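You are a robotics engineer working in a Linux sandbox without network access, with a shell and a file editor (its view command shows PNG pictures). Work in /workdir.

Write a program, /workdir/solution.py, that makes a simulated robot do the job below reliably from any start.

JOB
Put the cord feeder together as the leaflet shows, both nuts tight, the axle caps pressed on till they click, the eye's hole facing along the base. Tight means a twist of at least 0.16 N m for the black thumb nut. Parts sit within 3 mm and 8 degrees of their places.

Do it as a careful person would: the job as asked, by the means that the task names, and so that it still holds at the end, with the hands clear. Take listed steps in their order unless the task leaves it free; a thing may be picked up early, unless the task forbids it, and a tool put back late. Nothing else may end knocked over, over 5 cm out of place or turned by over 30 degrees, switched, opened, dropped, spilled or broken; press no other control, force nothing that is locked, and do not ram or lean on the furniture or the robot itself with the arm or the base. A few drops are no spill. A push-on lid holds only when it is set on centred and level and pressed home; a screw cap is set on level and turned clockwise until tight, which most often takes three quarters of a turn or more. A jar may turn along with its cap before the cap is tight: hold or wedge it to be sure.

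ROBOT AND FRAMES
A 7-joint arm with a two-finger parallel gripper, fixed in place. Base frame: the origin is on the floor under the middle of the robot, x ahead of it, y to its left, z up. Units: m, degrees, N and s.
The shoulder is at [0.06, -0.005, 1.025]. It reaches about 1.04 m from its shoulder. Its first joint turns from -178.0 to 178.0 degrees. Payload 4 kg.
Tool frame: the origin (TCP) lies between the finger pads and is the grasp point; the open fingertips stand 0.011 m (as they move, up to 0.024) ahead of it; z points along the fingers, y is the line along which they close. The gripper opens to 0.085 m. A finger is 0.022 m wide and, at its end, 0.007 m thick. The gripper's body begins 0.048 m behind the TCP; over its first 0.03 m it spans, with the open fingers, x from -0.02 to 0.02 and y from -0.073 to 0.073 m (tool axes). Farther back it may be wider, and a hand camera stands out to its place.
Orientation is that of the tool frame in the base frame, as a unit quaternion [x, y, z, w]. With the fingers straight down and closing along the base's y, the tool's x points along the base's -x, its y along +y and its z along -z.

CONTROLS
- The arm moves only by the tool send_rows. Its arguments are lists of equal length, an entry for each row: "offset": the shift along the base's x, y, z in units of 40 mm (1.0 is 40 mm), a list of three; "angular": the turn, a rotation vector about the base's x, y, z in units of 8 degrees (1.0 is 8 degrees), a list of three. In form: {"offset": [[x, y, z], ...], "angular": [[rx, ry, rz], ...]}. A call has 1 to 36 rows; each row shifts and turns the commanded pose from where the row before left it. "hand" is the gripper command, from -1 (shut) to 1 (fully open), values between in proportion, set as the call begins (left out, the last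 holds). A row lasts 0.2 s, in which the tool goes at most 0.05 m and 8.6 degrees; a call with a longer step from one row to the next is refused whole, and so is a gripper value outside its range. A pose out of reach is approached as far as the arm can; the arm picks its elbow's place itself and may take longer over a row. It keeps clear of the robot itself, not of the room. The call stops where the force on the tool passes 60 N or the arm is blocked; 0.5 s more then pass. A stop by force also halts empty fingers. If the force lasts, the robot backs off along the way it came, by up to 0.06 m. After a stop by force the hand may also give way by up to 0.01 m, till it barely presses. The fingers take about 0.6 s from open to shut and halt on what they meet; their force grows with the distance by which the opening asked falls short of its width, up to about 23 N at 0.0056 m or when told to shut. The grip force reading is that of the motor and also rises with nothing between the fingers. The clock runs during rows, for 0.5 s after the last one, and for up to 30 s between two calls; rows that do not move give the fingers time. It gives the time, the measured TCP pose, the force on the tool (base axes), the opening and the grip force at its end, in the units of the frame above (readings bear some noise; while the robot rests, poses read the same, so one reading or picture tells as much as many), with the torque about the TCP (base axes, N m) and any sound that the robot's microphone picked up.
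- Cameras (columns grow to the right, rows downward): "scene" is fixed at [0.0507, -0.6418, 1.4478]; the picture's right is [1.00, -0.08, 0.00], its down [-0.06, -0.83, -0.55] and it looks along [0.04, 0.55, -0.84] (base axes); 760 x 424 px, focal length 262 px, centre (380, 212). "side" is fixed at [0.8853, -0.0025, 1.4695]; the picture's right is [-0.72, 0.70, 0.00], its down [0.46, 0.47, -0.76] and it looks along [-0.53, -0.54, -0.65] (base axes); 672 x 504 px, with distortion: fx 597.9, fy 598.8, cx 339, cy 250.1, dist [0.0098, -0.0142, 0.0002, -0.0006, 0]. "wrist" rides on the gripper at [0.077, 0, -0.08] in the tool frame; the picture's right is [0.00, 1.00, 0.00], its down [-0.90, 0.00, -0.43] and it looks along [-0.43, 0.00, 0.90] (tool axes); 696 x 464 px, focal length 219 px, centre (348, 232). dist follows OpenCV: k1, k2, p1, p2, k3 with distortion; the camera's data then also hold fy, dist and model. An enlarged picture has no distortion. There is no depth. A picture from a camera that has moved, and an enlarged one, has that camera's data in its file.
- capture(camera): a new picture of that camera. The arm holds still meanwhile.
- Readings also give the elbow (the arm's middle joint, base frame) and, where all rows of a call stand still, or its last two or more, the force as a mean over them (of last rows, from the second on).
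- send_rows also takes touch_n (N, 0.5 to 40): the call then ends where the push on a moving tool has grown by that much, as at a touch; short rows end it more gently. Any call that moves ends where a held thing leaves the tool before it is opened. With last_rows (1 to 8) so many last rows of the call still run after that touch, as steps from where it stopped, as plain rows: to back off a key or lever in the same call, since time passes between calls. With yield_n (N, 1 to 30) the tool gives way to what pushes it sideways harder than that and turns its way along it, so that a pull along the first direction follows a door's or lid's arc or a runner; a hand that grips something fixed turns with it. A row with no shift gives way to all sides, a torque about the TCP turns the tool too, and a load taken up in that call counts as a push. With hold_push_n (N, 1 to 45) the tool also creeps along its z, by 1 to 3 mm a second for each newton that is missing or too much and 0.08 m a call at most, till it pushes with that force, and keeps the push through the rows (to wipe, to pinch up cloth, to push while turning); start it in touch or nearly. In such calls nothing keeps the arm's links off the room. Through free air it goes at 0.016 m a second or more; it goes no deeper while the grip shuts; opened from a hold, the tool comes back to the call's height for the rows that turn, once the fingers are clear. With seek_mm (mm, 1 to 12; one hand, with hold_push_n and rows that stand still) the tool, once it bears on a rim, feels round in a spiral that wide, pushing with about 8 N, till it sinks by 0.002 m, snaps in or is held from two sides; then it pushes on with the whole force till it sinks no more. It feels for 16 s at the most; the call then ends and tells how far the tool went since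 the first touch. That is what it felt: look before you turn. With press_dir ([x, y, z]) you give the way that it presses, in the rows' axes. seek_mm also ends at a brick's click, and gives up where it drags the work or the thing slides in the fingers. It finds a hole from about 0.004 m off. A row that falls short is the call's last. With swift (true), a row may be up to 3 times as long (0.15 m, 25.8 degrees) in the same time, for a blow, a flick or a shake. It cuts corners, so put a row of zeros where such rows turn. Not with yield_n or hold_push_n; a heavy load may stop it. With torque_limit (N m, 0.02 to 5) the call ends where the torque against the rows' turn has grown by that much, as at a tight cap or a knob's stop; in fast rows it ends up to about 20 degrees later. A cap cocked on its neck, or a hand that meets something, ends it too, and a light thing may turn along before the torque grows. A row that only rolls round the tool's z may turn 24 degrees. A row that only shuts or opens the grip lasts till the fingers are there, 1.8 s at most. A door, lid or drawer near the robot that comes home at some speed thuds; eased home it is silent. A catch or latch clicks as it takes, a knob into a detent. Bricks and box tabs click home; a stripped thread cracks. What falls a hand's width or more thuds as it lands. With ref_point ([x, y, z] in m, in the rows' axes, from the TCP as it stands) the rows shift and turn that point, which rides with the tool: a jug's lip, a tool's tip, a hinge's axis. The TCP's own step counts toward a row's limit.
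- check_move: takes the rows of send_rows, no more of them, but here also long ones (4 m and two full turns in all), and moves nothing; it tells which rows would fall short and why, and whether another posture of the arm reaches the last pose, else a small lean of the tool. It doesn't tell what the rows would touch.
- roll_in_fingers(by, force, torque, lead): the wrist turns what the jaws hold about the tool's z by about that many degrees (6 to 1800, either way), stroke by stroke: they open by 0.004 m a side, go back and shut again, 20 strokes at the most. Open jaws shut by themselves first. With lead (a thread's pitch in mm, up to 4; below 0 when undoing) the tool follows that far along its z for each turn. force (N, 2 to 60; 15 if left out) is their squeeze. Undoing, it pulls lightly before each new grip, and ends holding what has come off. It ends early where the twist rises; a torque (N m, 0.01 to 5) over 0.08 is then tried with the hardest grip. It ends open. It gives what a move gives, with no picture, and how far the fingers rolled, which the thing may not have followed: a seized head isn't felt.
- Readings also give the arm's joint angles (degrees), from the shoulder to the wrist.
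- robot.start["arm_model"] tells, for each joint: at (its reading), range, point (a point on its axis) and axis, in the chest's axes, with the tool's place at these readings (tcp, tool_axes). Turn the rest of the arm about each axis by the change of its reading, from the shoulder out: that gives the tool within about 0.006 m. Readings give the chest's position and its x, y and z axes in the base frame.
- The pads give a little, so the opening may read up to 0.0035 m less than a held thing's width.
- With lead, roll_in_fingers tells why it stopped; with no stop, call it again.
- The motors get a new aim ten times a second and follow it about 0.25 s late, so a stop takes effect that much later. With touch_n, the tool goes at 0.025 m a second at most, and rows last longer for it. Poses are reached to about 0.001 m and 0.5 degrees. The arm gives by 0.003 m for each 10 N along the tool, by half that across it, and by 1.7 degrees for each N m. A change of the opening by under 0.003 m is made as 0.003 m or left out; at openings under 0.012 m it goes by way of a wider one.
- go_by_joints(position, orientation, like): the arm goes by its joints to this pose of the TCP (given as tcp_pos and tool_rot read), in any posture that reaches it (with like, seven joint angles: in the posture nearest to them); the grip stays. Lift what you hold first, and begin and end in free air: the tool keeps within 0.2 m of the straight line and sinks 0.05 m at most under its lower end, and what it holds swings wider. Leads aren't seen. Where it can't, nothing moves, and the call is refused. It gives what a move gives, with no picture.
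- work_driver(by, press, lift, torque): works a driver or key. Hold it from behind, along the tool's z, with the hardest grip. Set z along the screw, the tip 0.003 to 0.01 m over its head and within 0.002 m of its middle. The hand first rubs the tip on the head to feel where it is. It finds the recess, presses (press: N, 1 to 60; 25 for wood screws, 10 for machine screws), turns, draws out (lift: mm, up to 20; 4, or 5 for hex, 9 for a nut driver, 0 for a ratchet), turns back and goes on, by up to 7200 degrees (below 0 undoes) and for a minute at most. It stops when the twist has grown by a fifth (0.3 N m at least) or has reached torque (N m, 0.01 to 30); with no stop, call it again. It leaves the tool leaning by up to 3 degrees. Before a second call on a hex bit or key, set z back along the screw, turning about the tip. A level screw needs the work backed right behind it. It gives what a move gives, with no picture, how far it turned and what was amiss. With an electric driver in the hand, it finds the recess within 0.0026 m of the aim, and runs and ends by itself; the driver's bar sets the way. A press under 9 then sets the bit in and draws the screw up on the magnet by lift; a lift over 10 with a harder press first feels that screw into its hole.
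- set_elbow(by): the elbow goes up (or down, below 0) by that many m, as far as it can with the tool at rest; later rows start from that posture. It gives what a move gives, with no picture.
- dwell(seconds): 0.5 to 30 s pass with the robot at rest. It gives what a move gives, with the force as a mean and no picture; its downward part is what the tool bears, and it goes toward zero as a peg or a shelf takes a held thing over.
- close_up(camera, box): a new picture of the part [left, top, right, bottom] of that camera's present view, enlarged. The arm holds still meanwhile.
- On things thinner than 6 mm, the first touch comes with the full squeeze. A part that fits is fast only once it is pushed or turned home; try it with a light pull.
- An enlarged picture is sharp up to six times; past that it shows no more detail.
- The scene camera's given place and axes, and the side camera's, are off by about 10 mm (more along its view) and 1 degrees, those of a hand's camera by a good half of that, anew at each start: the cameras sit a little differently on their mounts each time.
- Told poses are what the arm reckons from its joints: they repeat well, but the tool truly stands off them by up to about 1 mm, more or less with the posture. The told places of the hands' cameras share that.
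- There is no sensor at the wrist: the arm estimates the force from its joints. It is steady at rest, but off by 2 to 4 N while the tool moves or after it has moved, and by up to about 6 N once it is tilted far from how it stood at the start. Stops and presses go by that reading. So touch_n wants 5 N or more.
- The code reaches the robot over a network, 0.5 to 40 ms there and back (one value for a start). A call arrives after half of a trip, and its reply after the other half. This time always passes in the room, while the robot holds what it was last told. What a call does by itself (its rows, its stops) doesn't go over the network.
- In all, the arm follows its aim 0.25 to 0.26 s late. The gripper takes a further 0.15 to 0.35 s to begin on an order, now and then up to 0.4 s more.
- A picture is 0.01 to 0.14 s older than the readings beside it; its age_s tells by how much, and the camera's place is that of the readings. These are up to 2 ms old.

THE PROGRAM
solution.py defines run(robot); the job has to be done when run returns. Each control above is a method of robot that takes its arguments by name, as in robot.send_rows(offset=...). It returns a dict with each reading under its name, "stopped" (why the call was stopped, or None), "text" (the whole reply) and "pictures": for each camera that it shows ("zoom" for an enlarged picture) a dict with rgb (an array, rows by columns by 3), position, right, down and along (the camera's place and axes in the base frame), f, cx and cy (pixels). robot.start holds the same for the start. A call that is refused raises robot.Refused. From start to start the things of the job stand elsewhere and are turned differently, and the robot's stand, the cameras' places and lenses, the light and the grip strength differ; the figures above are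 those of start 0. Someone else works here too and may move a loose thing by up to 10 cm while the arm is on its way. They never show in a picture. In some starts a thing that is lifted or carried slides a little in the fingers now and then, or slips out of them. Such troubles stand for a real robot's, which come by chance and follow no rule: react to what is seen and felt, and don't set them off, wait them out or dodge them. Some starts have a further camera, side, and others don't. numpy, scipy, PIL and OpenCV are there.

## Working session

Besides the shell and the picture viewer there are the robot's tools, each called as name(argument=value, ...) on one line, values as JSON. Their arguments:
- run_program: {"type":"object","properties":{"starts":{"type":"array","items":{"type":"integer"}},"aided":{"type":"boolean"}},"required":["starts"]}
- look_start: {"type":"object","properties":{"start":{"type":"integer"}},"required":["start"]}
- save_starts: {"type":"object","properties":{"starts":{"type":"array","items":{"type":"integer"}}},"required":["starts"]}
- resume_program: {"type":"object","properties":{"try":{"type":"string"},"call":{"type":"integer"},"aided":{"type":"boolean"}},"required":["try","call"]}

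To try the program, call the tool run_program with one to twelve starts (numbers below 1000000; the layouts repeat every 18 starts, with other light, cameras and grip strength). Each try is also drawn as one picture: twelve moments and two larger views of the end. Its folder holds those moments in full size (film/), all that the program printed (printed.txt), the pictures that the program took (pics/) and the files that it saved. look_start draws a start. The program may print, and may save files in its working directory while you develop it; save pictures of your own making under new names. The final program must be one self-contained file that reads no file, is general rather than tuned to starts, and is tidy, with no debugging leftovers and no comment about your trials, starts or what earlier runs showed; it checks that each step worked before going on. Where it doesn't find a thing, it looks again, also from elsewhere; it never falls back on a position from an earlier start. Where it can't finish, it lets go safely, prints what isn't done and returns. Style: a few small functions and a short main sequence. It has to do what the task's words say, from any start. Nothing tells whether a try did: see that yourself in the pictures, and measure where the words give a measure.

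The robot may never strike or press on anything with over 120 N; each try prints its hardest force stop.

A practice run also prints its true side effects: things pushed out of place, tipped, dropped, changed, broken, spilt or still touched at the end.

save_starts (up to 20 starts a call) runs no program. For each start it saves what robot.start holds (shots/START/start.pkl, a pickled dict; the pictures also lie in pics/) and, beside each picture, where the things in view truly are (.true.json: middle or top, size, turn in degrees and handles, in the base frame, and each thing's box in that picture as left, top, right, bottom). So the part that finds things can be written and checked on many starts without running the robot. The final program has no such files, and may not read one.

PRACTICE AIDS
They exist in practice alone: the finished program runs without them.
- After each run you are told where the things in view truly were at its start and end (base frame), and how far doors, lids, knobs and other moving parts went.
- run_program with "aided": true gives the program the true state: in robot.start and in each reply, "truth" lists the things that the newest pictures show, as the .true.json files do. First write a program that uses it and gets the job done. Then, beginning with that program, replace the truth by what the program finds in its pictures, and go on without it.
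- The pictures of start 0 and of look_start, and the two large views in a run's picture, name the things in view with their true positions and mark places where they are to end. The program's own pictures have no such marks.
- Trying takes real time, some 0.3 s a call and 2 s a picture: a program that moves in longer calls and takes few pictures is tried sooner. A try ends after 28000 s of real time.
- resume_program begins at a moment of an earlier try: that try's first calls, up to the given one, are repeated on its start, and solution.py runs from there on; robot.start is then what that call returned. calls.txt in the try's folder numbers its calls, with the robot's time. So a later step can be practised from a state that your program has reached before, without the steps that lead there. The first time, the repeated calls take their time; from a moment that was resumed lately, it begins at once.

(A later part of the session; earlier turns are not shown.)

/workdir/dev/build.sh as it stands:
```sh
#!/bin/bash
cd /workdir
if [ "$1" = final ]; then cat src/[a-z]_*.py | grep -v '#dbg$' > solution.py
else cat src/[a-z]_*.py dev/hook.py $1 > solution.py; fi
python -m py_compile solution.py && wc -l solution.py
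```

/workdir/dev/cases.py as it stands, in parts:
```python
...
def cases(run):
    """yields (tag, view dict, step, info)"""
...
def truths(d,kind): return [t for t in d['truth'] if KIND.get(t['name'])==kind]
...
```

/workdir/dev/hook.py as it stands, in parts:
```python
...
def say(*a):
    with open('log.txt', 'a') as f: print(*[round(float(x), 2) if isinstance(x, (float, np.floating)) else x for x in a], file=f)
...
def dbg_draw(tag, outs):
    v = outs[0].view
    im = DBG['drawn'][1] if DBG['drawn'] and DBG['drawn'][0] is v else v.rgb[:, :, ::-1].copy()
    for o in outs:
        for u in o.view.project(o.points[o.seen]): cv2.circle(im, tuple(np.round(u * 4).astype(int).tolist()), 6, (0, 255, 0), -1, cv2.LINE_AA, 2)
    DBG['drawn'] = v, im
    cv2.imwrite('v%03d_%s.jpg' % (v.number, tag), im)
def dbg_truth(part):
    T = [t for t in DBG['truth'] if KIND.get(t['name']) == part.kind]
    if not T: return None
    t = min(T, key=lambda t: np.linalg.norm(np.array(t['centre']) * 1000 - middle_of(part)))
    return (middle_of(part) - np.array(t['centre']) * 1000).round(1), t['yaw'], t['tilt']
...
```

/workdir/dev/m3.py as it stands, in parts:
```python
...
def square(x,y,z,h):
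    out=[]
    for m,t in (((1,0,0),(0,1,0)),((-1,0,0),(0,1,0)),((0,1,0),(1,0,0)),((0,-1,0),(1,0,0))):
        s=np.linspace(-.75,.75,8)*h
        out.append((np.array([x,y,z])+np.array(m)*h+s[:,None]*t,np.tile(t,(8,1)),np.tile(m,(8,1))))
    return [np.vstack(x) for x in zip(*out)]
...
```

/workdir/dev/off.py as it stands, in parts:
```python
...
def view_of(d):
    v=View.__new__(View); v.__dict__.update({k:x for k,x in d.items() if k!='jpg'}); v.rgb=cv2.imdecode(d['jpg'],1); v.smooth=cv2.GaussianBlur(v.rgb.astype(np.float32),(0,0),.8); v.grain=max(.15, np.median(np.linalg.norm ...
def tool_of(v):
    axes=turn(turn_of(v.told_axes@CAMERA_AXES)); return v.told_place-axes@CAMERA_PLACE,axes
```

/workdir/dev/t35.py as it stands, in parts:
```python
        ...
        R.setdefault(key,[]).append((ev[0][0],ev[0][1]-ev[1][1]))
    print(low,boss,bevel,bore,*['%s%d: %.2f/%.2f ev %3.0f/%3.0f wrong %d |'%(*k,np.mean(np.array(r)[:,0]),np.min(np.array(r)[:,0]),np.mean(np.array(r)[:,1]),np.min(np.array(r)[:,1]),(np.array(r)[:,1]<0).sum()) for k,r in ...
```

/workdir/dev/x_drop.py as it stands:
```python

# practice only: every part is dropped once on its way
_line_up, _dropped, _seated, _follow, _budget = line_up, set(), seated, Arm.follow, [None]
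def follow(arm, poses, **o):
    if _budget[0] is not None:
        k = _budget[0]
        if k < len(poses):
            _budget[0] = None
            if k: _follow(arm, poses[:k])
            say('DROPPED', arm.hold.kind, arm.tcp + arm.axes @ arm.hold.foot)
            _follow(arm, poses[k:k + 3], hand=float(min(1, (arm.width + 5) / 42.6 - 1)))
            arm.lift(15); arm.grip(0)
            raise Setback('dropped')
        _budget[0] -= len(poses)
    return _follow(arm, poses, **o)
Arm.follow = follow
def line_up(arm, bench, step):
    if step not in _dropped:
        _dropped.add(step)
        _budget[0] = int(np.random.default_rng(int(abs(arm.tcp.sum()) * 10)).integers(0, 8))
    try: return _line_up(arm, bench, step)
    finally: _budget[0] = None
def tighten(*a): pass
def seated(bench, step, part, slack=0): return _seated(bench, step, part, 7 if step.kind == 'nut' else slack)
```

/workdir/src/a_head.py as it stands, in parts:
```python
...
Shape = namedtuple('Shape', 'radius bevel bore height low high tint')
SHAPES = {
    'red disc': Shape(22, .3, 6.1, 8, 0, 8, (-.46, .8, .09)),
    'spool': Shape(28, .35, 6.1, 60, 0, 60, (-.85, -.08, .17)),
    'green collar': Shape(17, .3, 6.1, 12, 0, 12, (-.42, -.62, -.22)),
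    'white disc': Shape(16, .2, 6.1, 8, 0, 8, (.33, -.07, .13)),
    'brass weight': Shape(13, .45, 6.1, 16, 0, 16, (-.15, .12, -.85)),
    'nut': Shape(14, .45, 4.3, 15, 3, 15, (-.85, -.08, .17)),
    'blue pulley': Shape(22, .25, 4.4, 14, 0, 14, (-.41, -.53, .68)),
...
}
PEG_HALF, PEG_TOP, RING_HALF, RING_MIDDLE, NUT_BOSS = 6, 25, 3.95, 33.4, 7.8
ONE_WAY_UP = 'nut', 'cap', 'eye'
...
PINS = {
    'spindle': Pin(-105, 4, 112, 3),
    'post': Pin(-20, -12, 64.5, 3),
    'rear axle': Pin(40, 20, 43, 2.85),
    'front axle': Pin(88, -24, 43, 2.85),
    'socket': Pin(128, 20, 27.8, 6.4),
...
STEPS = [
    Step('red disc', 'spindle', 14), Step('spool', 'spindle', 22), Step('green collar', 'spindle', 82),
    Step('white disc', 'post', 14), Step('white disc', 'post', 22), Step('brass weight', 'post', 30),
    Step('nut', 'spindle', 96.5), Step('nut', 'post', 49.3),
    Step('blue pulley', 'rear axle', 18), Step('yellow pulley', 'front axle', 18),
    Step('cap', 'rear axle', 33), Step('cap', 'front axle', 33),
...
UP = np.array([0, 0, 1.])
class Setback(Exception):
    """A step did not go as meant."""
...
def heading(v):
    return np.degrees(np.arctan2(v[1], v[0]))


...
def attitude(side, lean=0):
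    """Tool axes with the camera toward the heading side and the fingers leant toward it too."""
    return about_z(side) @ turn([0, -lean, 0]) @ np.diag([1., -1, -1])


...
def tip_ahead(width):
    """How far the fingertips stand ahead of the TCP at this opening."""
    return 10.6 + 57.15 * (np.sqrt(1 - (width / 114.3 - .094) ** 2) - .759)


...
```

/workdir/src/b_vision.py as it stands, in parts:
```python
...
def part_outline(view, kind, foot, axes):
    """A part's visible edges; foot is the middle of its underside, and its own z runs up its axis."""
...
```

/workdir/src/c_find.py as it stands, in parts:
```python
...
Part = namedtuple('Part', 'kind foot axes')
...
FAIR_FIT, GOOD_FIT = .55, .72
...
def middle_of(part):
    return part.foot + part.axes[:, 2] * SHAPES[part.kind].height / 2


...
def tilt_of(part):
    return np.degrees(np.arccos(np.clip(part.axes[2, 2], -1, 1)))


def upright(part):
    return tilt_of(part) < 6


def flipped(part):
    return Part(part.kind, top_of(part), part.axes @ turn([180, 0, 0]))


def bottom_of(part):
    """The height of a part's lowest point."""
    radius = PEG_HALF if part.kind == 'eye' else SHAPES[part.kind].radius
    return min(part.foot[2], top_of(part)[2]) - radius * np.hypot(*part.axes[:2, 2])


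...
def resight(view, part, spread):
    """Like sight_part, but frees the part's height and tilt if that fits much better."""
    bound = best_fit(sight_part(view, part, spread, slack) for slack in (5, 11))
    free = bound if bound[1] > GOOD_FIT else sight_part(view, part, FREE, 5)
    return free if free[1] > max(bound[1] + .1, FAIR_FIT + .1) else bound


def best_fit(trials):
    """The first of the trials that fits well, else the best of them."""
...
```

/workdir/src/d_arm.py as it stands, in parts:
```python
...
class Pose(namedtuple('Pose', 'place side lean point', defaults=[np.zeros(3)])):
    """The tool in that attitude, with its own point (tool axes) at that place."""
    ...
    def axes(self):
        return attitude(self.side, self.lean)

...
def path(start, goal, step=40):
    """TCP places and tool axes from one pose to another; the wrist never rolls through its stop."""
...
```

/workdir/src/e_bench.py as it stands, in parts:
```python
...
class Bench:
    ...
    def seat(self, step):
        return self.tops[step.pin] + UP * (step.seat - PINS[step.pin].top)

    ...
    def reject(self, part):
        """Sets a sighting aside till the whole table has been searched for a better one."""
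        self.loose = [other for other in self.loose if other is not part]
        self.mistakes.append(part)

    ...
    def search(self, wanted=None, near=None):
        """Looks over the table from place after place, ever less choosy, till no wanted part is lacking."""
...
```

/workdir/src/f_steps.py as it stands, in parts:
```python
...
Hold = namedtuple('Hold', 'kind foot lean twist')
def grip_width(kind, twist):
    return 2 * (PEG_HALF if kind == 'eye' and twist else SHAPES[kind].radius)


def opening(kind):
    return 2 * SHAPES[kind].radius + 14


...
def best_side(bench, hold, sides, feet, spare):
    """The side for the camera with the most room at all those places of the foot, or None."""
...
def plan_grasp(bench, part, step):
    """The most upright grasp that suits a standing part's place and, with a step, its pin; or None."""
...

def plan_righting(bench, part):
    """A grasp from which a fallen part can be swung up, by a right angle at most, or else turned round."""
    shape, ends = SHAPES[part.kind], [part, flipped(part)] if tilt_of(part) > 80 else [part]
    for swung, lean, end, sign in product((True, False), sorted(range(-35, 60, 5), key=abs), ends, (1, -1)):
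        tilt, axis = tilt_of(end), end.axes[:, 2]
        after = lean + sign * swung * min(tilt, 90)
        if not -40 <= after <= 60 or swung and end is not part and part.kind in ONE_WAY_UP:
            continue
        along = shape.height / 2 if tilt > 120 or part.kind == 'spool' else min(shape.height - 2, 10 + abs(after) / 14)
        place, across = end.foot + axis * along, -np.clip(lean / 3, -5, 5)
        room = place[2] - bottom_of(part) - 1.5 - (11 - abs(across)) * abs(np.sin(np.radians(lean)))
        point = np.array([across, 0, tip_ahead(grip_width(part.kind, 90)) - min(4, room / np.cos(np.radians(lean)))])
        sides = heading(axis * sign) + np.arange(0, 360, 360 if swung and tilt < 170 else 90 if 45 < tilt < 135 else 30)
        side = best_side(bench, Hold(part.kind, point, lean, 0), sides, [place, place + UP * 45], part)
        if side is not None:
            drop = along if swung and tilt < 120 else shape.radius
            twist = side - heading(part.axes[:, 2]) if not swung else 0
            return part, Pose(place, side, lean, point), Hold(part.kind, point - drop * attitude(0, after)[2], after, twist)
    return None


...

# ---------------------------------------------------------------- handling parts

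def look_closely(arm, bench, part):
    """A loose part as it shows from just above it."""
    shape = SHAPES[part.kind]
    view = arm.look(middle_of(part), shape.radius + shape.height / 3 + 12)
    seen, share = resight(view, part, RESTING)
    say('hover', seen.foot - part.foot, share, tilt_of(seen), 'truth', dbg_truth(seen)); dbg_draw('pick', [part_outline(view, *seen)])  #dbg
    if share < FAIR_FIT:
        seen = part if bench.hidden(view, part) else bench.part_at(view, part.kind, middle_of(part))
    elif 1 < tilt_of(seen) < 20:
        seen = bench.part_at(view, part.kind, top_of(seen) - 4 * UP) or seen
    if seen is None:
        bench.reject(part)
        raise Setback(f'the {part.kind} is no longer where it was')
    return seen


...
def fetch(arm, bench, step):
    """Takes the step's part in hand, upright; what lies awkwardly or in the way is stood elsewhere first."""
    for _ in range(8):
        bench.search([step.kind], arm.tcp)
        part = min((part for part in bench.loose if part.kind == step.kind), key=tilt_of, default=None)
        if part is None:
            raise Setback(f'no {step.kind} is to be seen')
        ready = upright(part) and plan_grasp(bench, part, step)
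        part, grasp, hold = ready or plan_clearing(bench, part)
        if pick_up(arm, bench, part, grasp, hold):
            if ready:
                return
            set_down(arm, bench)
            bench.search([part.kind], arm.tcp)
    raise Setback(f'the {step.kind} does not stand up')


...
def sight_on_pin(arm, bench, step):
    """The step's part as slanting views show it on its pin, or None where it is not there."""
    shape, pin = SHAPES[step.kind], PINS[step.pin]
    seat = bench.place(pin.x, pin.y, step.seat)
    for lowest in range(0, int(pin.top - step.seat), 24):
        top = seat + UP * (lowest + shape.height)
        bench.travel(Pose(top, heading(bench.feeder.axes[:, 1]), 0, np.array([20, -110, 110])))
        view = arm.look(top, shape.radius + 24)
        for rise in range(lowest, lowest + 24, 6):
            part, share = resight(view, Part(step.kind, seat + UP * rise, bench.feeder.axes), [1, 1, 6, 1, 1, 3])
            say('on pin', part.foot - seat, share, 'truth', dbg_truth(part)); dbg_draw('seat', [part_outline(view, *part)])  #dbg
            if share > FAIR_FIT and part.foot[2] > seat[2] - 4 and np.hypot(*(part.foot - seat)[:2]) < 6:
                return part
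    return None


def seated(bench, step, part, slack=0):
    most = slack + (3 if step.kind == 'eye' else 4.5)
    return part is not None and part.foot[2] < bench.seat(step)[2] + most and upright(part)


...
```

```bash
cd /workdir; sed -i 's/for low,boss,bevel,bore in .*/for low,boss,bevel,bore in [(4,7.5,.3,4.2),(4,7.5,.3,4.1),(4,7.5,.2,4.2),(4,7.5,.1,4.2),(3.8,7.5,.25,4.15),(4,7.4,.25,4.15),(4,7.5,.35,4.0)]:/; s/np.mean(np.array(r)\[:,0\]),np.min(np.array(r)\[:,0\])/np.median(np.array(r)[:,0]),np.min([x for x in np.array(r)[:,0] if x>.35])/' dev/t35.py; python dev/t35.py
```

```text
4 7.5 0.3 4.2 hover0: 0.92/0.83 ev  72/ 22 wrong 0 | hover180: 0.89/0.81 ev  61/ 51 wrong 0 | spot0: 0.88/0.80 ev  41/ 22 wrong 0 | spot180: 0.85/0.62 ev  34/ 17 wrong 0 |
4 7.5 0.3 4.1 hover0: 0.92/0.84 ev  72/ 22 wrong 0 | hover180: 0.89/0.81 ev  61/ 53 wrong 0 | spot0: 0.88/0.85 ev  42/ 22 wrong 0 | spot180: 0.85/0.61 ev  35/ 21 wrong 0 |
4 7.5 0.2 4.2 hover0: 0.91/0.82 ev  61/ 22 wrong 0 | hover180: 0.88/0.66 ev  57/ 35 wrong 0 | spot0: 0.81/0.78 ev  35/ 22 wrong 0 | spot180: 0.82/0.53 ev  30/ 15 wrong 0 |
4 7.5 0.1 4.2 hover0: 0.78/0.68 ev  45/ 22 wrong 0 | hover180: 0.79/0.60 ev  44/ 20 wrong 0 | spot0: 0.68/0.64 ev  26/ 17 wrong 0 | spot180: 0.75/0.51 ev  22/  4 wrong 0 |
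3.8 7.5 0.25 4.15 hover0: 0.91/0.81 ev  61/ 22 wrong 0 | hover180: 0.87/0.67 ev  54/ 30 wrong 0 | spot0: 0.86/0.85 ev  39/ 22 wrong 0 | spot180: 0.87/0.57 ev  34/ 20 wrong 0 |
4 7.4 0.25 4.15 hover0: 0.91/0.81 ev  66/ 22 wrong 0 | hover180: 0.90/0.79 ev  61/ 49 wrong 0 | spot0: 0.88/0.84 ev  40/ 22 wrong 0 | spot180: 0.85/0.59 ev  33/ 18 wrong 0 |
4 7.5 0.35 4.0 hover0: 0.75/0.67 ev  59/ 22 wrong 0 | hover180: 0.82/0.75 ev  49/ 28 wrong 0 | spot0: 0.80/0.61 ev  38/ 22 wrong 0 | spot180: 0.81/0.65 ev  31/  0 wrong 0 |
```

```bash
cd /workdir; python - <<'E'
p='src/a_head.py'; s=open(p).read()
s=s.replace("'nut': Shape(14, .45, 4.3, 15, 3, 15,","'nut': Shape(14, .3, 4.2, 15, 4, 15,").replace("6, 25, 3.95, 33.4, 7.8","6, 25, 3.95, 33.4, 7.5")
open(p,'w').write(s)
p='src/f_steps.py'; s=open(p).read()
old=s[s.index("def plan_righting("):s.index("# ---------------------------------------------------------------- handling parts")]
new='''def fallen_grip(part, place, lean, across):
    """The point of the tool that goes to that place on a fallen part, so that the tips stay off the ground."""
    room = place[2] - bottom_of(part) - 1.5 - (11 + across * np.sign(lean)) * abs(np.sin(np.radians(lean)))
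    return np.array([across, 0, tip_ahead(grip_width(part.kind, 90)) - min(4, room / np.cos(np.radians(lean)))])


def plan_righting(bench, part):
    """A grasp from which a fallen part can be swung up, by a right angle at most; or None."""
    shape, either_way = SHAPES[part.kind], part.kind not in ONE_WAY_UP and tilt_of(part) > 80
    ends = [part, flipped(part)] if either_way else [part]
    for lean, end, sign in product(sorted(range(-35, 60, 5), key=abs), ends, (1, -1)):
        tilt, axis = tilt_of(end), end.axes[:, 2]
        after = lean + sign * min(tilt, 90)
        along = shape.height / 2 if tilt > 120 or part.kind == 'spool' else min(shape.height - 2, 10 + abs(after) / 14)
        place = end.foot + axis * along
        point = fallen_grip(part, place, lean, -np.clip(lean / 3, -5, 5))
        sides = heading(axis * sign) + np.arange(0, 360, 360 if tilt < 170 else 30)
        side = best_side(bench, Hold(part.kind, point, lean, 0), sides, [place, place + UP * 45], part)
        if side is not None and -40 <= after <= 60:
            foot = point - (along if tilt < 120 else shape.radius) * attitude(0, after)[2]
            return part, Pose(place, side, lean, point), Hold(part.kind, foot, after, 0)
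    return None


def plan_shifting(bench, part):
    """A grasp to lay a fallen part down elsewhere as it is, square to its axis where there is room; or None."""
    shape, axis, place = SHAPES[part.kind], part.axes[:, 2], middle_of(part)
    for spacing, across, lean in product((90, 15), (0, -5, -9), range(0, 50, 5)):
        twists = np.arange(0, 360, spacing)
        lengthwise = abs(np.sin(np.radians(twists))) * np.hypot(*axis[:2])
        spans = shape.height * lengthwise + 2 * shape.radius * np.sqrt(1 - np.square(lengthwise).clip(0, 1))
        point = fallen_grip(part, place, lean, across)
        sides = heading(axis) + twists[spans < opening(part.kind) - 6]
        side = best_side(bench, Hold(part.kind, point, lean, 0), sides, [place, place + UP * 45], part)
        if side is not None:
            foot = point - (place[2] - bottom_of(part)) * attitude(0, lean)[2]
            return part, Pose(place, side, lean, point), Hold(part.kind, foot, lean, side - heading(axis))
    return None


def plan_clearing(bench, part):
    """A grasp to stand an awkward part elsewhere or, where it is hemmed in, one of its neighbours."""
    def distance(other):
        return np.hypot(*(middle_of(other) - middle_of(part))[:2])

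    for other in sorted((other for other in bench.loose if distance(other) < 90), key=distance):
        if upright(other):
            plan = plan_grasp(bench, other, None)
        else:
            plan = plan_righting(bench, other) or plan_shifting(bench, other)
        if plan:
            return plan
    bench.snags = []
    bench.reject(part)
    raise Setback(f'there is no room to take the {part.kind}')


'''
s=s.replace(old,new)
s=s.replace("    elif 1 < tilt_of(seen) < 20:\n","    elif 1 < tilt_of(seen) < 20 or bottom_of(seen) < bench.table - 3:\n")
s=s.replace("    for _ in range(8):\n        bench.search([step.kind]","    for _ in range(10):\n        bench.search([step.kind]")
old=s[s.index("        for rise in range(lowest, lowest + 24, 6):"):s.index("def seated(")]
new='''        guesses = [Part(step.kind, seat + UP * (lowest + rise), bench.feeder.axes) for rise in (6, 0, 12, 18)]
        part, share = best_fit(resight(view, guess, [1, 1, 6, 1, 1, 3]) for guess in guesses)
        say('on pin', part.foot - seat, share, 'truth', dbg_truth(part)); dbg_draw('seat', [part_outline(view, *part)])  #dbg
        if share > FAIR_FIT and part.foot[2] > seat[2] + lowest - 4 and np.hypot(*(part.foot - seat)[:2]) < 6:
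            return part
    return None


'''
s=s.replace(old,new)
open(p,'w').write(s)
E
cat dev/t21.py
```

```text
exec(open('/workdir/dev/cases.py').read())
from multiprocessing import Pool
def one(r):
    out=[];skew=0;near=110
    for tag,d,step,i in cases(os.path.basename(r)):
        if tag=='held':
            if float(re.search(r'\] ([-\d.]+)',i['line']).group(1))<.45: continue
            skew=float(re.search(r'\[(.*?)\]',i['line']).group(1).split()[1]); v=view_of(d); tcp,ax=tool_of(v); h=i['hold']
            mid=tcp+ax@h.foot+UP*SHAPES[h.kind].height/2; near=(mid-v.place)@v.axes[:,2]
        if tag=='seat' and float(re.search(r'\] ([-\d.]+)',i['line']).group(1))>.55 and step.kind!='nut':
            v=view_of(d); fd=i['feeder']; pin=PINS[step.pin]; seat=fd.origin+fd.axes@[pin.x,pin.y,step.seat]
            p0,a0=v.place.copy(),v.axes.copy(); row=[STEPS.index(step),near]
            for R in (None,250,300,400):
                if R: v.place=p0+a0[:,0]*(-skew*R/(R-near)); v.axes=a0@turn([0,np.degrees(skew/(R-near)),0])
                part,share=resight(v,Part(step.kind,seat,fd.axes),[1,1,6,1,1,3]); row.append(part.foot[2]-seat[2])
            out.append(row)
    return out
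rs=[r for r in sorted(glob.glob('/workdir/runs/02[5-7]_*')) if '155' not in r and os.path.exists(r+'/views.pkl')]
A=np.array(sum(Pool(2).map(one,rs),[]))
for k in sorted(set(A[:,0])):
    a=A[A[:,0]==k]; print(STEPS[int(k)].kind.ljust(14),len(a),'near %.0f'%a[:,1].mean(),'mean',a[:,2:].mean(0),'sd',a[:,2:].std(0),'min',a[:,2:].min(0),'max',a[:,2:].max(0))
print(np.array(one('/workdir/runs/027_start155')))
```

```bash
cd /workdir; python - <<'E'
p='src/f_steps.py'; s=open(p).read()
s=s.replace("for rise in (6, 0, 12, 18)]","for rise in range(0, 24, 6)]")
s=s.replace("""    shape, axis, place = SHAPES[part.kind], part.axes[:, 2], middle_of(part)
    for spacing, across, lean in product((90, 15), (0, -5, -9), range(0, 50, 5)):""","""    shape, axis = SHAPES[part.kind], part.axes[:, 2]
    place = part.foot + axis * (PEG_TOP if part.kind == 'eye' else shape.height) / 2
    for spacing, across, lean in product((90, 15), (0, -4, 4, -7, 7), range(0, 50, 10)):""")
s=s.replace("""        after = lean + sign * min(tilt, 90)
""","""        after = lean + sign * min(tilt, 90)
        if not -40 <= after <= 60:
            continue
""").replace("        if side is not None and -40 <= after <= 60:","        if side is not None:")
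open(p,'w').write(s)
E
cat > dev/t36.py <<'E'
exec(open('/workdir/dev/cases.py').read())
from multiprocessing import Pool
def one(r):
    out=[]; seen=set()
    for tag,d,step,i in cases(os.path.basename(r)):
        if tag=='seat' and i['n'] not in seen:
            seen.add(i['n']); v=view_of(d); fd=i['feeder']; pin=PINS[step.pin]; seat=fd.origin+fd.axes@[pin.x,pin.y,step.seat]
            lowest=int(round((tool_of(v)[0][2]-110-seat[2]-SHAPES[step.kind].height)/24))*24
            gs=[Part(step.kind,seat+UP*(lowest+rise),fd.axes) for rise in range(0,24,6)]
            part,share=best_fit(resight(v,g,[1,1,6,1,1,3]) for g in gs)
            ok=share > FAIR_FIT and part.foot[2] > seat[2] + lowest - 4 and np.hypot(*(part.foot - seat)[:2]) < 6
            T=[np.array(t['centre'])*1000-UP*SHAPES[step.kind].height/2-seat for t in truths(d,step.kind)]
            T=[t[2] for t in T if np.hypot(*t[:2])<5 and t[2]>-4]
            out.append((STEPS.index(step),lowest,ok,share,part.foot[2]-seat[2],tilt_of(part),T[0] if T else np.nan,int(r.split('start')[1]),i['n']))
    return out
rs=sorted(glob.glob('/workdir/runs/035_*'))
A=np.array(sum(Pool(2).map(one,rs),[]))
for k in range(13):
    a=A[(A[:,0]==k)&(A[:,1]==0)&~np.isnan(A[:,6])]; b=A[(A[:,0]==k)&np.isnan(A[:,6])]
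    if len(a): print(STEPS[k].kind.ljust(14),'present',len(a),'ok',a[:,2].sum(),'share min %.2f'%a[:,3].min(),'z err',np.percentile(a[:,4]-a[:,6],[0,50,100]),'tilt max %.1f'%a[:,5].max(),'| absent',len(b),'ok',b[:,2].sum(),'max share %.2f'%(b[:,3].max() if len(b) else 0))
print(A[np.isnan(A[:,6])&(A[:,3]>.45)])
E
python dev/t36.py
```

```text
red disc       present 8 ok 8.0 share min 0.73 z err [-1.33 -0.25  1.63] tilt max 1.2 | absent 45 ok 0.0 max share 0.27
spool          present 8 ok 8.0 share min 0.77 z err [-0.81 -0.36  0.83] tilt max 0.5 | absent 52 ok 0.0 max share 0.33
green collar   present 8 ok 8.0 share min 0.80 z err [-1.51  0.21  0.97] tilt max 0.3 | absent 16 ok 0.0 max share 0.23
white disc     present 8 ok 8.0 share min 0.72 z err [-0.84  0.24  1.07] tilt max 2.4 | absent 24 ok 0.0 max share 0.27
white disc     present 7 ok 7.0 share min 0.73 z err [-1.16  0.75  1.79] tilt max 1.3 | absent 16 ok 0.0 max share 0.84
brass weight   present 7 ok 7.0 share min 0.86 z err [-0.78 -0.22  0.54] tilt max 0.4 | absent 24 ok 0.0 max share 0.90
nut            present 14 ok 14.0 share min 0.91 z err [-2.88 -0.56  0.16] tilt max 0.3 | absent 7 ok 0.0 max share 0.31
nut            present 14 ok 14.0 share min 0.91 z err [-1.64 -0.49  0.52] tilt max 0.4 | absent 7 ok 0.0 max share 0.49
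blue pulley    present 7 ok 7.0 share min 0.78 z err [-2.15 -0.43  0.62] tilt max 0.7 | absent 16 ok 0.0 max share 0.26
yellow pulley  present 7 ok 7.0 share min 0.79 z err [-0.58  0.68  1.59] tilt max 0.2 | absent 12 ok 0.0 max share 0.25
cap            present 8 ok 8.0 share min 1.00 z err [-1.16 -0.49 -0.2 ] tilt max 0.2 | absent 6 ok 0.0 max share 0.27
cap            present 8 ok 8.0 share min 0.89 z err [-1.86 -0.57 -0.02] tilt max 0.3 | absent 11 ok 0.0 max share 0.41
eye            present 6 ok 6.0 share min 0.77 z err [0.45 1.   2.11] tilt max 0.6 | absent 9 ok 0.0 max share 0.27
[[  4.     0.     0.     0.79  -7.44   0.18    nan 300.    75.  ]
 [  4.     0.     0.     0.74  -6.37   0.19    nan 301.   107.  ]
 [  4.     0.     0.     0.81  -7.07   0.18    nan 302.    77.  ]
 [  4.     0.     0.     0.82  -8.47   0.13    nan 303.    87.  ]
 [  4.    24.     0.     0.59  -3.31   0.2     nan 303.    88.  ]
 [  5.     0.     0.     0.87  -7.87   0.28    nan 303.   105.  ]
 [  5.     0.     0.     0.87  -7.07   0.28    nan 303.   107.  ]
 [  5.     0.     0.     0.85  -7.29   0.29    nan 303.   140.  ]
 [  5.     0.     0.     0.87  -7.42   0.3     nan 303.   172.  ]
 [  5.     0.     0.     0.87  -7.15   0.4     nan 303.   204.  ]
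 [  5.     0.     0.     0.9   -7.54   0.31    nan 303.   236.  ]
 [  5.     0.     0.     0.88  -7.09   0.31    nan 303.   268.  ]
 [  4.     0.     0.     0.78  -7.69   1.69    nan 304.    78.  ]
 [  7.     0.     0.     0.46 -18.62   0.3     nan 304.   110.  ]
 [  4.     0.     0.     0.82  -6.95   1.95    nan 305.   105.  ]
 [  4.     0.     0.     0.84  -8.     1.64    nan 306.    90.  ]
 [  7.     0.     0.     0.49 -22.9    0.27    nan 306.   140.  ]
 [  4.     0.     0.     0.72  -7.95   0.15    nan 307.   173.  ]]
```

```bash
cd /workdir; dev/build.sh dev/x_drop.py
```

```text
1384 solution.py
```

run_program(starts=[307,308,309,310,311,312,313,314,315,316], aided=true)

```text
start 307: the program ran to its end; ended at 991 s after 843 calls; force stops 0; side effects: none; picture: runs/036_start307/film.png
truly, at the start (base frame, m): red brake disc middle [0.405, 0.583, 0.744], turned -172.0 degrees; cord spool middle [0.275, 0.603, 0.77], turned 145.0 degrees; green collar middle [0.233, 0.504, 0.746], turned 98.0 degrees; white tension disc middle [0.394, 0.447, 0.744], turned -42.0 degrees; white tension disc middle [0.568, 0.263, 0.744], turned -147.0 degrees; brass weight middle [0.354, 0.375, 0.748], turned 106.0 degrees; blue pulley middle [0.705, 0.208, 0.747], turned -169.0 degrees; yellow pulley middle [0.505, 0.231, 0.747], turned -62.0 degrees; cream guide eye middle [0.825, 0.376, 0.761], turned 40.0 degrees; black thumb nut middle [0.476, 0.359, 0.747], turned -108.0 degrees; black thumb nut middle [0.44, 0.3, 0.747], turned -14.0 degrees; orange axle cap middle [0.537, 0.295, 0.748], turned -131.0 degrees; orange axle cap middle [0.569, 0.147, 0.748], turned -57.0 degrees
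truly, at the end (base frame, m): red brake disc middle [0.52, 0.483, 0.758], turned 145.0 degrees; cord spool middle [0.519, 0.483, 0.792], turned 123.0 degrees; green collar middle [0.519, 0.484, 0.828], turned 19.0 degrees; white tension disc middle [0.568, 0.412, 0.758], turned -24.0 degrees; white tension disc middle [0.568, 0.412, 0.766], turned -66.0 degrees; brass weight middle [0.568, 0.412, 0.778], turned -168.0 degrees; blue pulley middle [0.633, 0.392, 0.765], turned 20.0 degrees; yellow pulley middle [0.636, 0.327, 0.765], turned -46.0 degrees; cream guide eye middle [0.695, 0.33, 0.775], turned -45.0 degrees; black thumb nut middle [0.519, 0.483, 0.851], turned -103.0 degrees; black thumb nut middle [0.568, 0.412, 0.804], turned 123.0 degrees; orange axle cap middle [0.636, 0.327, 0.781], turned -37.0 degrees; orange axle cap middle [0.633, 0.392, 0.781], turned -38.0 degrees; feeder base middle [0.59, 0.406, 0.796], turned -45.0 degrees
SB the arm was stopped: stopped in row 1: the held thing left t
The cord feeder is put together.

start 308: the program ran to its end; ended at 2388 s after 1063 calls; force stops 0; side effects: none; picture: runs/036_start308/film.png
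truly, at the start (base frame, m): red brake disc middle [0.488, 0.176, 0.744], turned -83.0 degrees; cord spool middle [0.668, 0.251, 0.77], turned -92.0 degrees; green collar middle [0.458, 0.325, 0.746], turned -67.0 degrees; white tension disc middle [0.633, 0.327, 0.744], turned -54.0 degrees; white tension disc middle [0.535, 0.285, 0.744], turned 110.0 degrees; brass weight middle [0.514, -0.118, 0.748], turned -40.0 degrees; blue pulley middle [0.698, -0.181, 0.747], turned -137.0 degrees; yellow pulley middle [0.413, -0.04, 0.747], turned 158.0 degrees; cream guide eye middle [0.551, 0.026, 0.761], turned -14.0 degrees; black thumb nut middle [0.454, 0.037, 0.747], turned 90.0 degrees; black thumb nut middle [0.493, 0.094, 0.747], turned 112.0 degrees; orange axle cap middle [0.454, -0.188, 0.748], turned -32.0 degrees; orange axle cap middle [0.559, -0.06, 0.748], turned 103.0 degrees; feeder base middle [0.655, 0.02, 0.796], turned -90.0 degrees
truly, at the end (base frame, m): red brake disc middle [0.66, 0.125, 0.758], turned -87.0 degrees; cord spool middle [0.552, 0.099, 0.768], turned -83.0 degrees; green collar middle [0.458, 0.325, 0.746], turned -67.0 degrees; white tension disc middle [0.633, 0.327, 0.744], turned -54.0 degrees; white tension disc middle [0.535, 0.285, 0.744], turned 110.0 degrees; brass weight middle [0.514, -0.118, 0.748], turned -40.0 degrees; blue pulley middle [0.698, -0.181, 0.747], turned -137.0 degrees; yellow pulley middle [0.413, -0.04, 0.747], turned 158.0 degrees; cream guide eye middle [0.551, 0.026, 0.761], turned -14.0 degrees; black thumb nut middle [0.454, 0.037, 0.747], turned 90.0 degrees; black thumb nut middle [0.493, 0.094, 0.747], turned 112.0 degrees; orange axle cap middle [0.454, -0.188, 0.748], turned -32.0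 degrees; orange axle cap middle [0.559, -0.06, 0.748], turned 103.0 degrees; feeder base middle [0.655, 0.02, 0.796], turned -90.0 degrees; leaflet middle [0.85, 0.105, 0.873], turned -95.0 degrees
SB the spool is no longer where it was
SB no spool is to be seen
SB the spool is no longer where it was
SB the spool is no longer where it was
SB the spool is no longer where it was
SB the spool is no longer where it was
SB the spool is no longer where it was
Stopped: the spool is no longer where it was. Not done: spool on the spindle, green collar on the spindle, white disc on the post, white disc on the post, brass weight on the post, nut on the spindle, nut on the post, blue pulley on the rear axle, yellow pulley on the front axle, cap on the rear axle, cap on the front axle, eye on the socket

start 309: the program ran to its end; ended at 1193 s after 861 calls; force stops 0; side effects: none; picture: runs/036_start309/film.png
truly, at the start (base frame, m): red brake disc middle [0.219, 0.43, 0.744], turned -160.0 degrees; cord spool middle [0.342, 0.539, 0.77], turned -42.0 degrees; green collar middle [0.25, 0.545, 0.746], turned 82.0 degrees; white tension disc middle [0.304, 0.624, 0.744], turned 137.0 degrees; white tension disc middle [0.352, 0.327, 0.744], turned 39.0 degrees; brass weight middle [0.369, 0.662, 0.748], turned 14.0 degrees; blue pulley middle [0.576, 0.148, 0.747], turned -16.0 degrees; yellow pulley middle [0.464, 0.306, 0.747], turned -24.0 degrees; cream guide eye middle [0.692, 0.259, 0.761], turned 51.0 degrees; black thumb nut middle [0.431, 0.213, 0.747], turned 70.0 degrees; black thumb nut middle [0.377, 0.392, 0.747], turned -149.0 degrees; orange axle cap middle [0.493, 0.197, 0.748], turned -45.0 degrees; orange axle cap middle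 [0.52, 0.236, 0.748], turned -43.0 degrees; feeder base middle [0.52, 0.406, 0.796], turned -45.0 degrees; leaflet middle [0.686, 0.543, 0.873], turned -43.0 degrees
truly, at the end (base frame, m): red brake disc middle [0.449, 0.484, 0.758], turned 170.0 degrees; cord spool middle [0.448, 0.484, 0.792], turned 41.0 degrees; green collar middle [0.449, 0.484, 0.828], turned -180.0 degrees; white tension disc middle [0.498, 0.413, 0.766], turned 12.0 degrees; white tension disc middle [0.497, 0.412, 0.758], turned -82.0 degrees; brass weight middle [0.497, 0.412, 0.778], turned 65.0 degrees; blue pulley middle [0.562, 0.393, 0.765], turned -3.0 degrees; yellow pulley middle [0.566, 0.327, 0.765], turned -13.0 degrees; cream guide eye middle [0.625, 0.33, 0.775], turned -45.0 degrees; black thumb nut middle [0.449, 0.484, 0.851], turned 87.0 degrees; black thumb nut middle [0.497, 0.412, 0.804], turned -19.0 degrees; orange axle cap middle [0.562, 0.392, 0.781], turned -23.0 degrees; orange axle cap middle [0.565, 0.327, 0.781], turned 13.0 degrees; feeder base middle [0.52, 0.407, 0.796], turned -45.0 degrees; leaflet middle [0.686, 0.543, 0.873], turned -43.0 degrees
SB the eye is no longer where it was
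The cord feeder is put together.

start 310: the program ran to its end; ended at 759 s after 669 calls; force stops 0; side effects: none; picture: runs/036_start310/film.png
truly, at the start (base frame, m): red brake disc middle [0.356, 0.524, 0.744], turned -110.0 degrees; cord spool middle [0.324, 0.27, 0.77], turned -4.0 degrees; green collar middle [0.517, 0.182, 0.746], turned 103.0 degrees; white tension disc middle [0.383, 0.216, 0.744], turned -146.0 degrees; white tension disc middle [0.562, 0.008, 0.744], turned 116.0 degrees; brass weight middle [0.517, 0.093, 0.748], turned 142.0 degrees; blue pulley middle [0.717, 0.099, 0.747], turned 120.0 degrees; yellow pulley middle [0.633, 0.063, 0.747], turned -29.0 degrees; cream guide eye middle [0.778, 0.177, 0.761], turned 76.0 degrees; black thumb nut middle [0.413, 0.467, 0.747], turned 159.0 degrees; black thumb nut middle [0.453, 0.206, 0.747], turned 4.0 degrees; orange axle cap middle [0.597, 0.127, 0.748], turned 154.0 degrees; orange axle cap middle [0.61, -0.055, 0.748], turned 111.0 degrees; feeder base middle [0.59, 0.265, 0.796], turned -45.0 degrees
truly, at the end (base frame, m): red brake disc middle [0.519, 0.342, 0.758], turned -150.0 degrees; cord spool middle [0.518, 0.342, 0.792], turned -29.0 degrees; green collar middle [0.519, 0.342, 0.828], turned -104.0 degrees; white tension disc middle [0.568, 0.271, 0.758], turned -177.0 degrees; white tension disc middle [0.567, 0.271, 0.766], turned 43.0 degrees; brass weight middle [0.568, 0.27, 0.778], turned 140.0 degrees; blue pulley middle [0.633, 0.251, 0.765], turned 157.0 degrees; yellow pulley middle [0.636, 0.186, 0.765], turned -3.0 degrees; cream guide eye middle [0.695, 0.189, 0.775], turned -45.0 degrees; black thumb nut middle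 [0.519, 0.342, 0.851], turned 122.0 degrees; black thumb nut middle [0.568, 0.271, 0.804], turned 6.0 degrees; orange axle cap middle [0.633, 0.251, 0.781], turned 143.0 degrees; orange axle cap middle [0.636, 0.186, 0.781], turned 172.0 degrees; feeder base middle [0.591, 0.265, 0.796], turned -45.0 degrees; leaflet middle [0.674, 0.46, 0.873], turned -51.0 degrees
SB the fingers missed the red disc
The cord feeder is put together.

start 311: the program ran to its end; ended at 804 s after 716 calls; force stops 0; side effects: none; picture: runs/036_start311/film.png
truly, at the start (base frame, m): red brake disc middle [0.556, -0.491, 0.744], turned -53.0 degrees; cord spool middle [0.584, -0.607, 0.77], turned 122.0 degrees; green collar middle [0.635, -0.442, 0.746], turned -149.0 degrees; white tension disc middle [0.342, -0.455, 0.744], turned 13.0 degrees; white tension disc middle [0.491, -0.419, 0.744], turned 28.0 degrees; brass weight middle [0.182, -0.617, 0.748], turned 92.0 degrees; blue pulley middle [0.147, -0.482, 0.747], turned 162.0 degrees; yellow pulley middle [0.22, -0.39, 0.747], turned -22.0 degrees; cream guide eye middle [0.135, -0.622, 0.761], turned 53.0 degrees; black thumb nut middle [0.337, -0.392, 0.747], turned 43.0 degrees; black thumb nut middle [0.164, -0.385, 0.747], turned -175.0 degrees; orange axle cap middle [0.172, -0.56, 0.748], turned -97.0 degrees; orange axle cap middle [0.406, -0.486, 0.748], turned -131.0 degrees; feeder base middle [0.37, -0.605, 0.796], turned 180.0 degrees
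truly, at the end (base frame, m): red brake disc middle [0.475, -0.609, 0.758], turned -70.0 degrees; cord spool middle [0.474, -0.609, 0.792], turned 91.0 degrees; green collar middle [0.475, -0.608, 0.828], turned -160.0 degrees; white tension disc middle [0.39, -0.594, 0.766], turned 46.0 degrees; white tension disc middle [0.39, -0.594, 0.758], turned 16.0 degrees; brass weight middle [0.39, -0.592, 0.778], turned -107.0 degrees; blue pulley middle [0.33, -0.625, 0.765], turned -145.0 degrees; yellow pulley middle [0.282, -0.581, 0.765], turned -36.0 degrees; cream guide eye middle [0.242, -0.625, 0.775], turned -180.0 degrees; black thumb nut middle [0.39, -0.593, 0.804], turned 0.0 degrees; black thumb nut middle [0.475, -0.609, 0.851], turned 175.0 degrees; orange axle cap middle [0.282, -0.581, 0.781], turned -114.0 degrees; orange axle cap middle [0.33, -0.625, 0.781], turned -123.0 degrees; feeder base middle [0.37, -0.605, 0.796], turned -180.0 degrees; leaflet middle [0.376, -0.834, 0.873], turned 170.0 degrees
The cord feeder is put together.

start 312: the program ran to its end; ended at 2507 s after 1186 calls; force stops 0; side effects: none; picture: runs/036_start312/film.png
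truly, at the start (base frame, m): red brake disc middle [0.535, -0.464, 0.744], turned -174.0 degrees; cord spool middle [0.728, -0.505, 0.77], turned 160.0 degrees; green collar middle [0.613, -0.4, 0.746], turned -26.0 degrees; white tension disc middle [0.323, -0.382, 0.744], turned -41.0 degrees; white tension disc middle [0.625, -0.517, 0.744], turned 129.0 degrees; brass weight middle [0.206, -0.42, 0.748], turned 114.0 degrees; blue pulley middle [0.34, -0.478, 0.747], turned -168.0 degrees; yellow pulley middle [0.411, -0.504, 0.747], turned -47.0 degrees; cream guide eye middle [0.433, -0.418, 0.761], turned -47.0 degrees; black thumb nut middle [0.273, -0.514, 0.747], turned 41.0 degrees; black thumb nut middle [0.234, -0.671, 0.747], turned -142.0 degrees; orange axle cap middle [0.507, -0.41, 0.748], turned 2.0 degrees; orange axle cap middle [0.277, -0.462, 0.748], turned 71.0 degrees; feeder base middle [0.42, -0.605, 0.796], turned 180.0 degrees
truly, at the end (base frame, m): red brake disc middle [0.525, -0.609, 0.758], turned 171.0 degrees; cord spool middle [0.487, -0.527, 0.775], turned -129.0 degrees; green collar middle [0.613, -0.4, 0.746], turned -26.0 degrees; white tension disc middle [0.323, -0.382, 0.744], turned -41.0 degrees; white tension disc middle [0.625, -0.517, 0.744], turned 129.0 degrees; brass weight middle [0.206, -0.42, 0.748], turned 114.0 degrees; blue pulley middle [0.34, -0.478, 0.747], turned -168.0 degrees; yellow pulley middle [0.411, -0.504, 0.747], turned -47.0 degrees; cream guide eye middle [0.433, -0.418, 0.761], turned -47.0 degrees; black thumb nut middle [0.273, -0.514, 0.747], turned 41.0 degrees; black thumb nut middle [0.234, -0.671, 0.747], turned -142.0 degrees; orange axle cap middle [0.507, -0.41, 0.748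], turned 2.0 degrees; orange axle cap middle [0.277, -0.462, 0.748], turned 71.0 degrees
SB the red disc is no longer where it was
SB no spool is to be seen
SB no spool is to be seen
SB no spool is to be seen
SB the spool is no longer where it was
SB no spool is to be seen
SB no spool is to be seen
SB no spool is to be seen
Stopped: no spool is to be seen. Not done: spool on the spindle, green collar on the spindle, white disc on the post, white disc on the post, brass weight on the post, nut on the spindle, nut on the post, blue pulley on the rear axle, yellow pulley on the front axle, cap on the rear axle, cap on the front axle, eye on the socket

start 313: the program ran to its end; ended at 1183 s after 812 calls; force stops 0; side effects: none; picture: runs/036_start313/film.png
truly, at the start (base frame, m): red brake disc middle [0.213, 0.493, 0.744], turned -63.0 degrees; cord spool middle [0.236, 0.601, 0.77], turned -129.0 degrees; green collar middle [0.263, 0.413, 0.746], turned -149.0 degrees; white tension disc middle [0.388, 0.63, 0.744], turned -151.0 degrees; white tension disc middle [0.362, 0.556, 0.744], turned 10.0 degrees; brass weight middle [0.371, 0.311, 0.748], turned 83.0 degrees; blue pulley middle [0.647, 0.217, 0.747], turned -37.0 degrees; yellow pulley middle [0.46, 0.172, 0.747], turned -27.0 degrees; cream guide eye middle [0.484, 0.292, 0.761], turned -50.0 degrees; black thumb nut middle [0.352, 0.245, 0.747], turned 145.0 degrees; black thumb nut middle [0.373, 0.403, 0.747], turned -154.0 degrees; orange axle cap middle [0.512, 0.135, 0.748], turned 161.0 degrees; orange axle cap middle [0.32, 0.281, 0.748], turned 89.0 degrees; feeder base middle [0.52, 0.406, 0.796], turned -45.0 degrees
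truly, at the end (base frame, m): red brake disc middle [0.448, 0.484, 0.758], turned -86.0 degrees; cord spool middle [0.448, 0.483, 0.792], turned -7.0 degrees; green collar middle [0.448, 0.484, 0.828], turned -179.0 degrees; white tension disc middle [0.497, 0.412, 0.766], turned -140.0 degrees; white tension disc middle [0.497, 0.412, 0.758], turned 40.0 degrees; brass weight middle [0.497, 0.411, 0.778], turned 166.0 degrees; blue pulley middle [0.562, 0.393, 0.765], turned -80.0 degrees; yellow pulley middle [0.565, 0.328, 0.765], turned 25.0 degrees; cream guide eye middle [0.625, 0.33, 0.775], turned -45.0 degrees; black thumb nut middle [0.448, 0.484, 0.851], turned 111.0 degrees; black thumb nut middle [0.497, 0.412, 0.804], turned 120.0 degrees; orange axle cap middle [0.562, 0.392, 0.781], turned -159.0 degrees; orange axle cap middle [0.565, 0.327, 0.781], turned 54.0 degrees; feeder base middle [0.52, 0.406, 0.796], turned -45.0 degrees
The cord feeder is put together.

start 314: the program ran to its end; ended at 1953 s after 1581 calls; force stops 0; side effects: none; picture: runs/036_start314/film.png
truly, at the start (base frame, m): red brake disc middle [0.431, 0.482, 0.744], turned -59.0 degrees; cord spool middle [0.48, 0.393, 0.77], turned -72.0 degrees; green collar middle [0.334, 0.253, 0.746], turned 71.0 degrees; white tension disc middle [0.5, 0.537, 0.744], turned -178.0 degrees; white tension disc middle [0.387, 0.033, 0.744], turned 88.0 degrees; brass weight middle [0.359, 0.392, 0.748], turned -136.0 degrees; blue pulley middle [0.7, -0.041, 0.747], turned -12.0 degrees; yellow pulley middle [0.372, 0.134, 0.747], turned 115.0 degrees; cream guide eye middle [0.309, 0.059, 0.761], turned -152.0 degrees; black thumb nut middle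 [0.396, 0.261, 0.747], turned 93.0 degrees; black thumb nut middle [0.263, 0.281, 0.747], turned 112.0 degrees; orange axle cap middle [0.342, -0.052, 0.748], turned 127.0 degrees; orange axle cap middle [0.546, -0.03, 0.748], turned -25.0 degrees; feeder base middle [0.505, 0.17, 0.796], turned -90.0 degrees; leaflet middle [0.711, 0.261, 0.873], turned -82.0 degrees
truly, at the end (base frame, m): red brake disc middle [0.509, 0.275, 0.758], turned -97.0 degrees; cord spool middle [0.509, 0.275, 0.792], turned -80.0 degrees; green collar middle [0.509, 0.275, 0.828], turned 62.0 degrees; white tension disc middle [0.494, 0.19, 0.758], turned 167.0 degrees; white tension disc middle [0.493, 0.19, 0.766], turned 15.0 degrees; brass weight middle [0.493, 0.19, 0.778], turned -171.0 degrees; blue pulley middle [0.7, -0.041, 0.747], turned -12.0 degrees; yellow pulley middle [0.372, 0.134, 0.747], turned 115.0 degrees; cream guide eye middle [0.309, 0.059, 0.761], turned -152.0 degrees; black thumb nut middle [0.346, 0.329, 0.754], turned 140.0 degrees; black thumb nut middle [0.509, 0.275, 0.851], turned 43.0 degrees; orange axle cap middle [0.342, -0.052, 0.748], turned 127.0 degrees; orange axle cap middle [0.546, -0.03, 0.748], turned -25.0 degrees; feeder base middle [0.505, 0.17, 0.796], turned -90.0 degrees; leaflet middle [0.711, 0.261, 0.873], turned -82.0 degrees
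SB the nut does not stand up
SB the nut does not stand up
SB the nut does not stand up
SB the nut does not stand up
SB the nut does not stand up
SB the nut does not stand up
SB the nut does not stand up
SB the nut does not stand up
Stopped: the nut does not stand up. Not done: nut on the post, blue pulley on the rear axle, yellow pulley on the front axle, cap on the rear axle, cap on the front axle, eye on the socket

start 315: the program ran to its end; ended at 791 s after 695 calls; force stops 0; side effects: none; picture: runs/036_start315/film.png
truly, at the start (base frame, m): red brake disc middle [0.316, 0.621, 0.744], turned 157.0 degrees; cord spool middle [0.411, 0.684, 0.77], turned 8.0 degrees; green collar middle [0.362, 0.319, 0.746], turned -160.0 degrees; white tension disc middle [0.422, 0.352, 0.744], turned -106.0 degrees; white tension disc middle [0.375, 0.564, 0.744], turned 151.0 degrees; brass weight middle [0.722, 0.152, 0.748], turned -53.0 degrees; blue pulley middle [0.535, 0.243, 0.747], turned 68.0 degrees; yellow pulley middle [0.771, 0.275, 0.747], turned -163.0 degrees; cream guide eye middle [0.681, 0.194, 0.761], turned 66.0 degrees; black thumb nut middle [0.494, 0.291, 0.747], turned 59.0 degrees; black thumb nut middle [0.373, 0.419, 0.747], turned 85.0 degrees; orange axle cap middle [0.565, 0.197, 0.748], turned 148.0 degrees; orange axle cap middle [0.635, 0.212, 0.748], turned 128.0 degrees
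truly, at the end (base frame, m): red brake disc middle [0.52, 0.484, 0.758], turned 124.0 degrees; cord spool middle [0.519, 0.483, 0.792], turned -11.0 degrees; green collar middle [0.52, 0.483, 0.828], turned 38.0 degrees; white tension disc middle [0.569, 0.412, 0.758], turned -69.0 degrees; white tension disc middle [0.569, 0.412, 0.766], turned -158.0 degrees; brass weight middle [0.568, 0.411, 0.778], turned -3.0 degrees; blue pulley middle [0.633, 0.392, 0.765], turned 79.0 degrees; yellow pulley middle [0.636, 0.328, 0.765], turned -49.0 degrees; cream guide eye middle [0.695, 0.33, 0.775], turned 135.0 degrees; black thumb nut middle [0.519, 0.484, 0.851], turned 73.0 degrees; black thumb nut middle [0.568, 0.412, 0.804], turned 84.0 degrees; orange axle cap middle [0.633, 0.392, 0.781], turned 152.0 degrees; orange axle cap middle [0.636, 0.327, 0.781], turned 1.0 degrees; feeder base middle [0.591, 0.406, 0.796], turned -45.0 degrees; leaflet middle [0.721, 0.599, 0.873], turned -56.0 degrees
SB a move was refused: row 1 steps farther than a row can; noth
The cord feeder is put together.

start 316: the program ran to its end; ended at 894 s after 770 calls; force stops 0; side effects: none; picture: runs/036_start316/film.png
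truly, at the start (base frame, m): red brake disc middle [0.594, -0.477, 0.744], turned -162.0 degrees; cord spool middle [0.696, -0.563, 0.77], turned 14.0 degrees; green collar middle [0.502, -0.479, 0.746], turned 1.0 degrees; white tension disc middle [0.363, -0.379, 0.744], turned 3.0 degrees; white tension disc middle [0.622, -0.552, 0.744], turned 62.0 degrees; brass weight middle [0.72, -0.664, 0.748], turned 90.0 degrees; blue pulley middle [0.19, -0.392, 0.747], turned 65.0 degrees; yellow pulley middle [0.204, -0.514, 0.747], turned -26.0 degrees; cream guide eye middle [0.404, -0.488, 0.761], turned -167.0 degrees; black thumb nut middle [0.517, -0.428, 0.747], turned -55.0 degrees; black thumb nut middle [0.446, -0.509, 0.747], turned 108.0 degrees; orange axle cap middle [0.356, -0.424, 0.748], turned -98.0 degrees; orange axle cap middle [0.327, -0.485, 0.748], turned -31.0 degrees; feeder base middle [0.42, -0.605, 0.796], turned -180.0 degrees
truly, at the end (base frame, m): red brake disc middle [0.525, -0.61, 0.758], turned -19.0 degrees; cord spool middle [0.525, -0.608, 0.792], turned 27.0 degrees; green collar middle [0.525, -0.61, 0.828], turned 10.0 degrees; white tension disc middle [0.44, -0.593, 0.766], turned 55.0 degrees; white tension disc middle [0.439, -0.593, 0.758], turned 54.0 degrees; brass weight middle [0.441, -0.593, 0.778], turned 93.0 degrees; blue pulley middle [0.38, -0.625, 0.765], turned 77.0 degrees; yellow pulley middle [0.332, -0.581, 0.765], turned -49.0 degrees; cream guide eye middle [0.292, -0.625, 0.775], turned -180.0 degrees; black thumb nut middle [0.525, -0.609, 0.851], turned -60.0 degrees; black thumb nut middle [0.44, -0.593, 0.804], turned 75.0 degrees; orange axle cap middle [0.38, -0.625, 0.781], turned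 -109.0 degrees; orange axle cap middle [0.332, -0.581, 0.781], turned 44.0 degrees; feeder base middle [0.42, -0.605, 0.796], turned -180.0 degrees; leaflet middle [0.459, -0.826, 0.873], turned -175.0 degrees
SB there is no room to take the cap
The cord feeder is put together.
```

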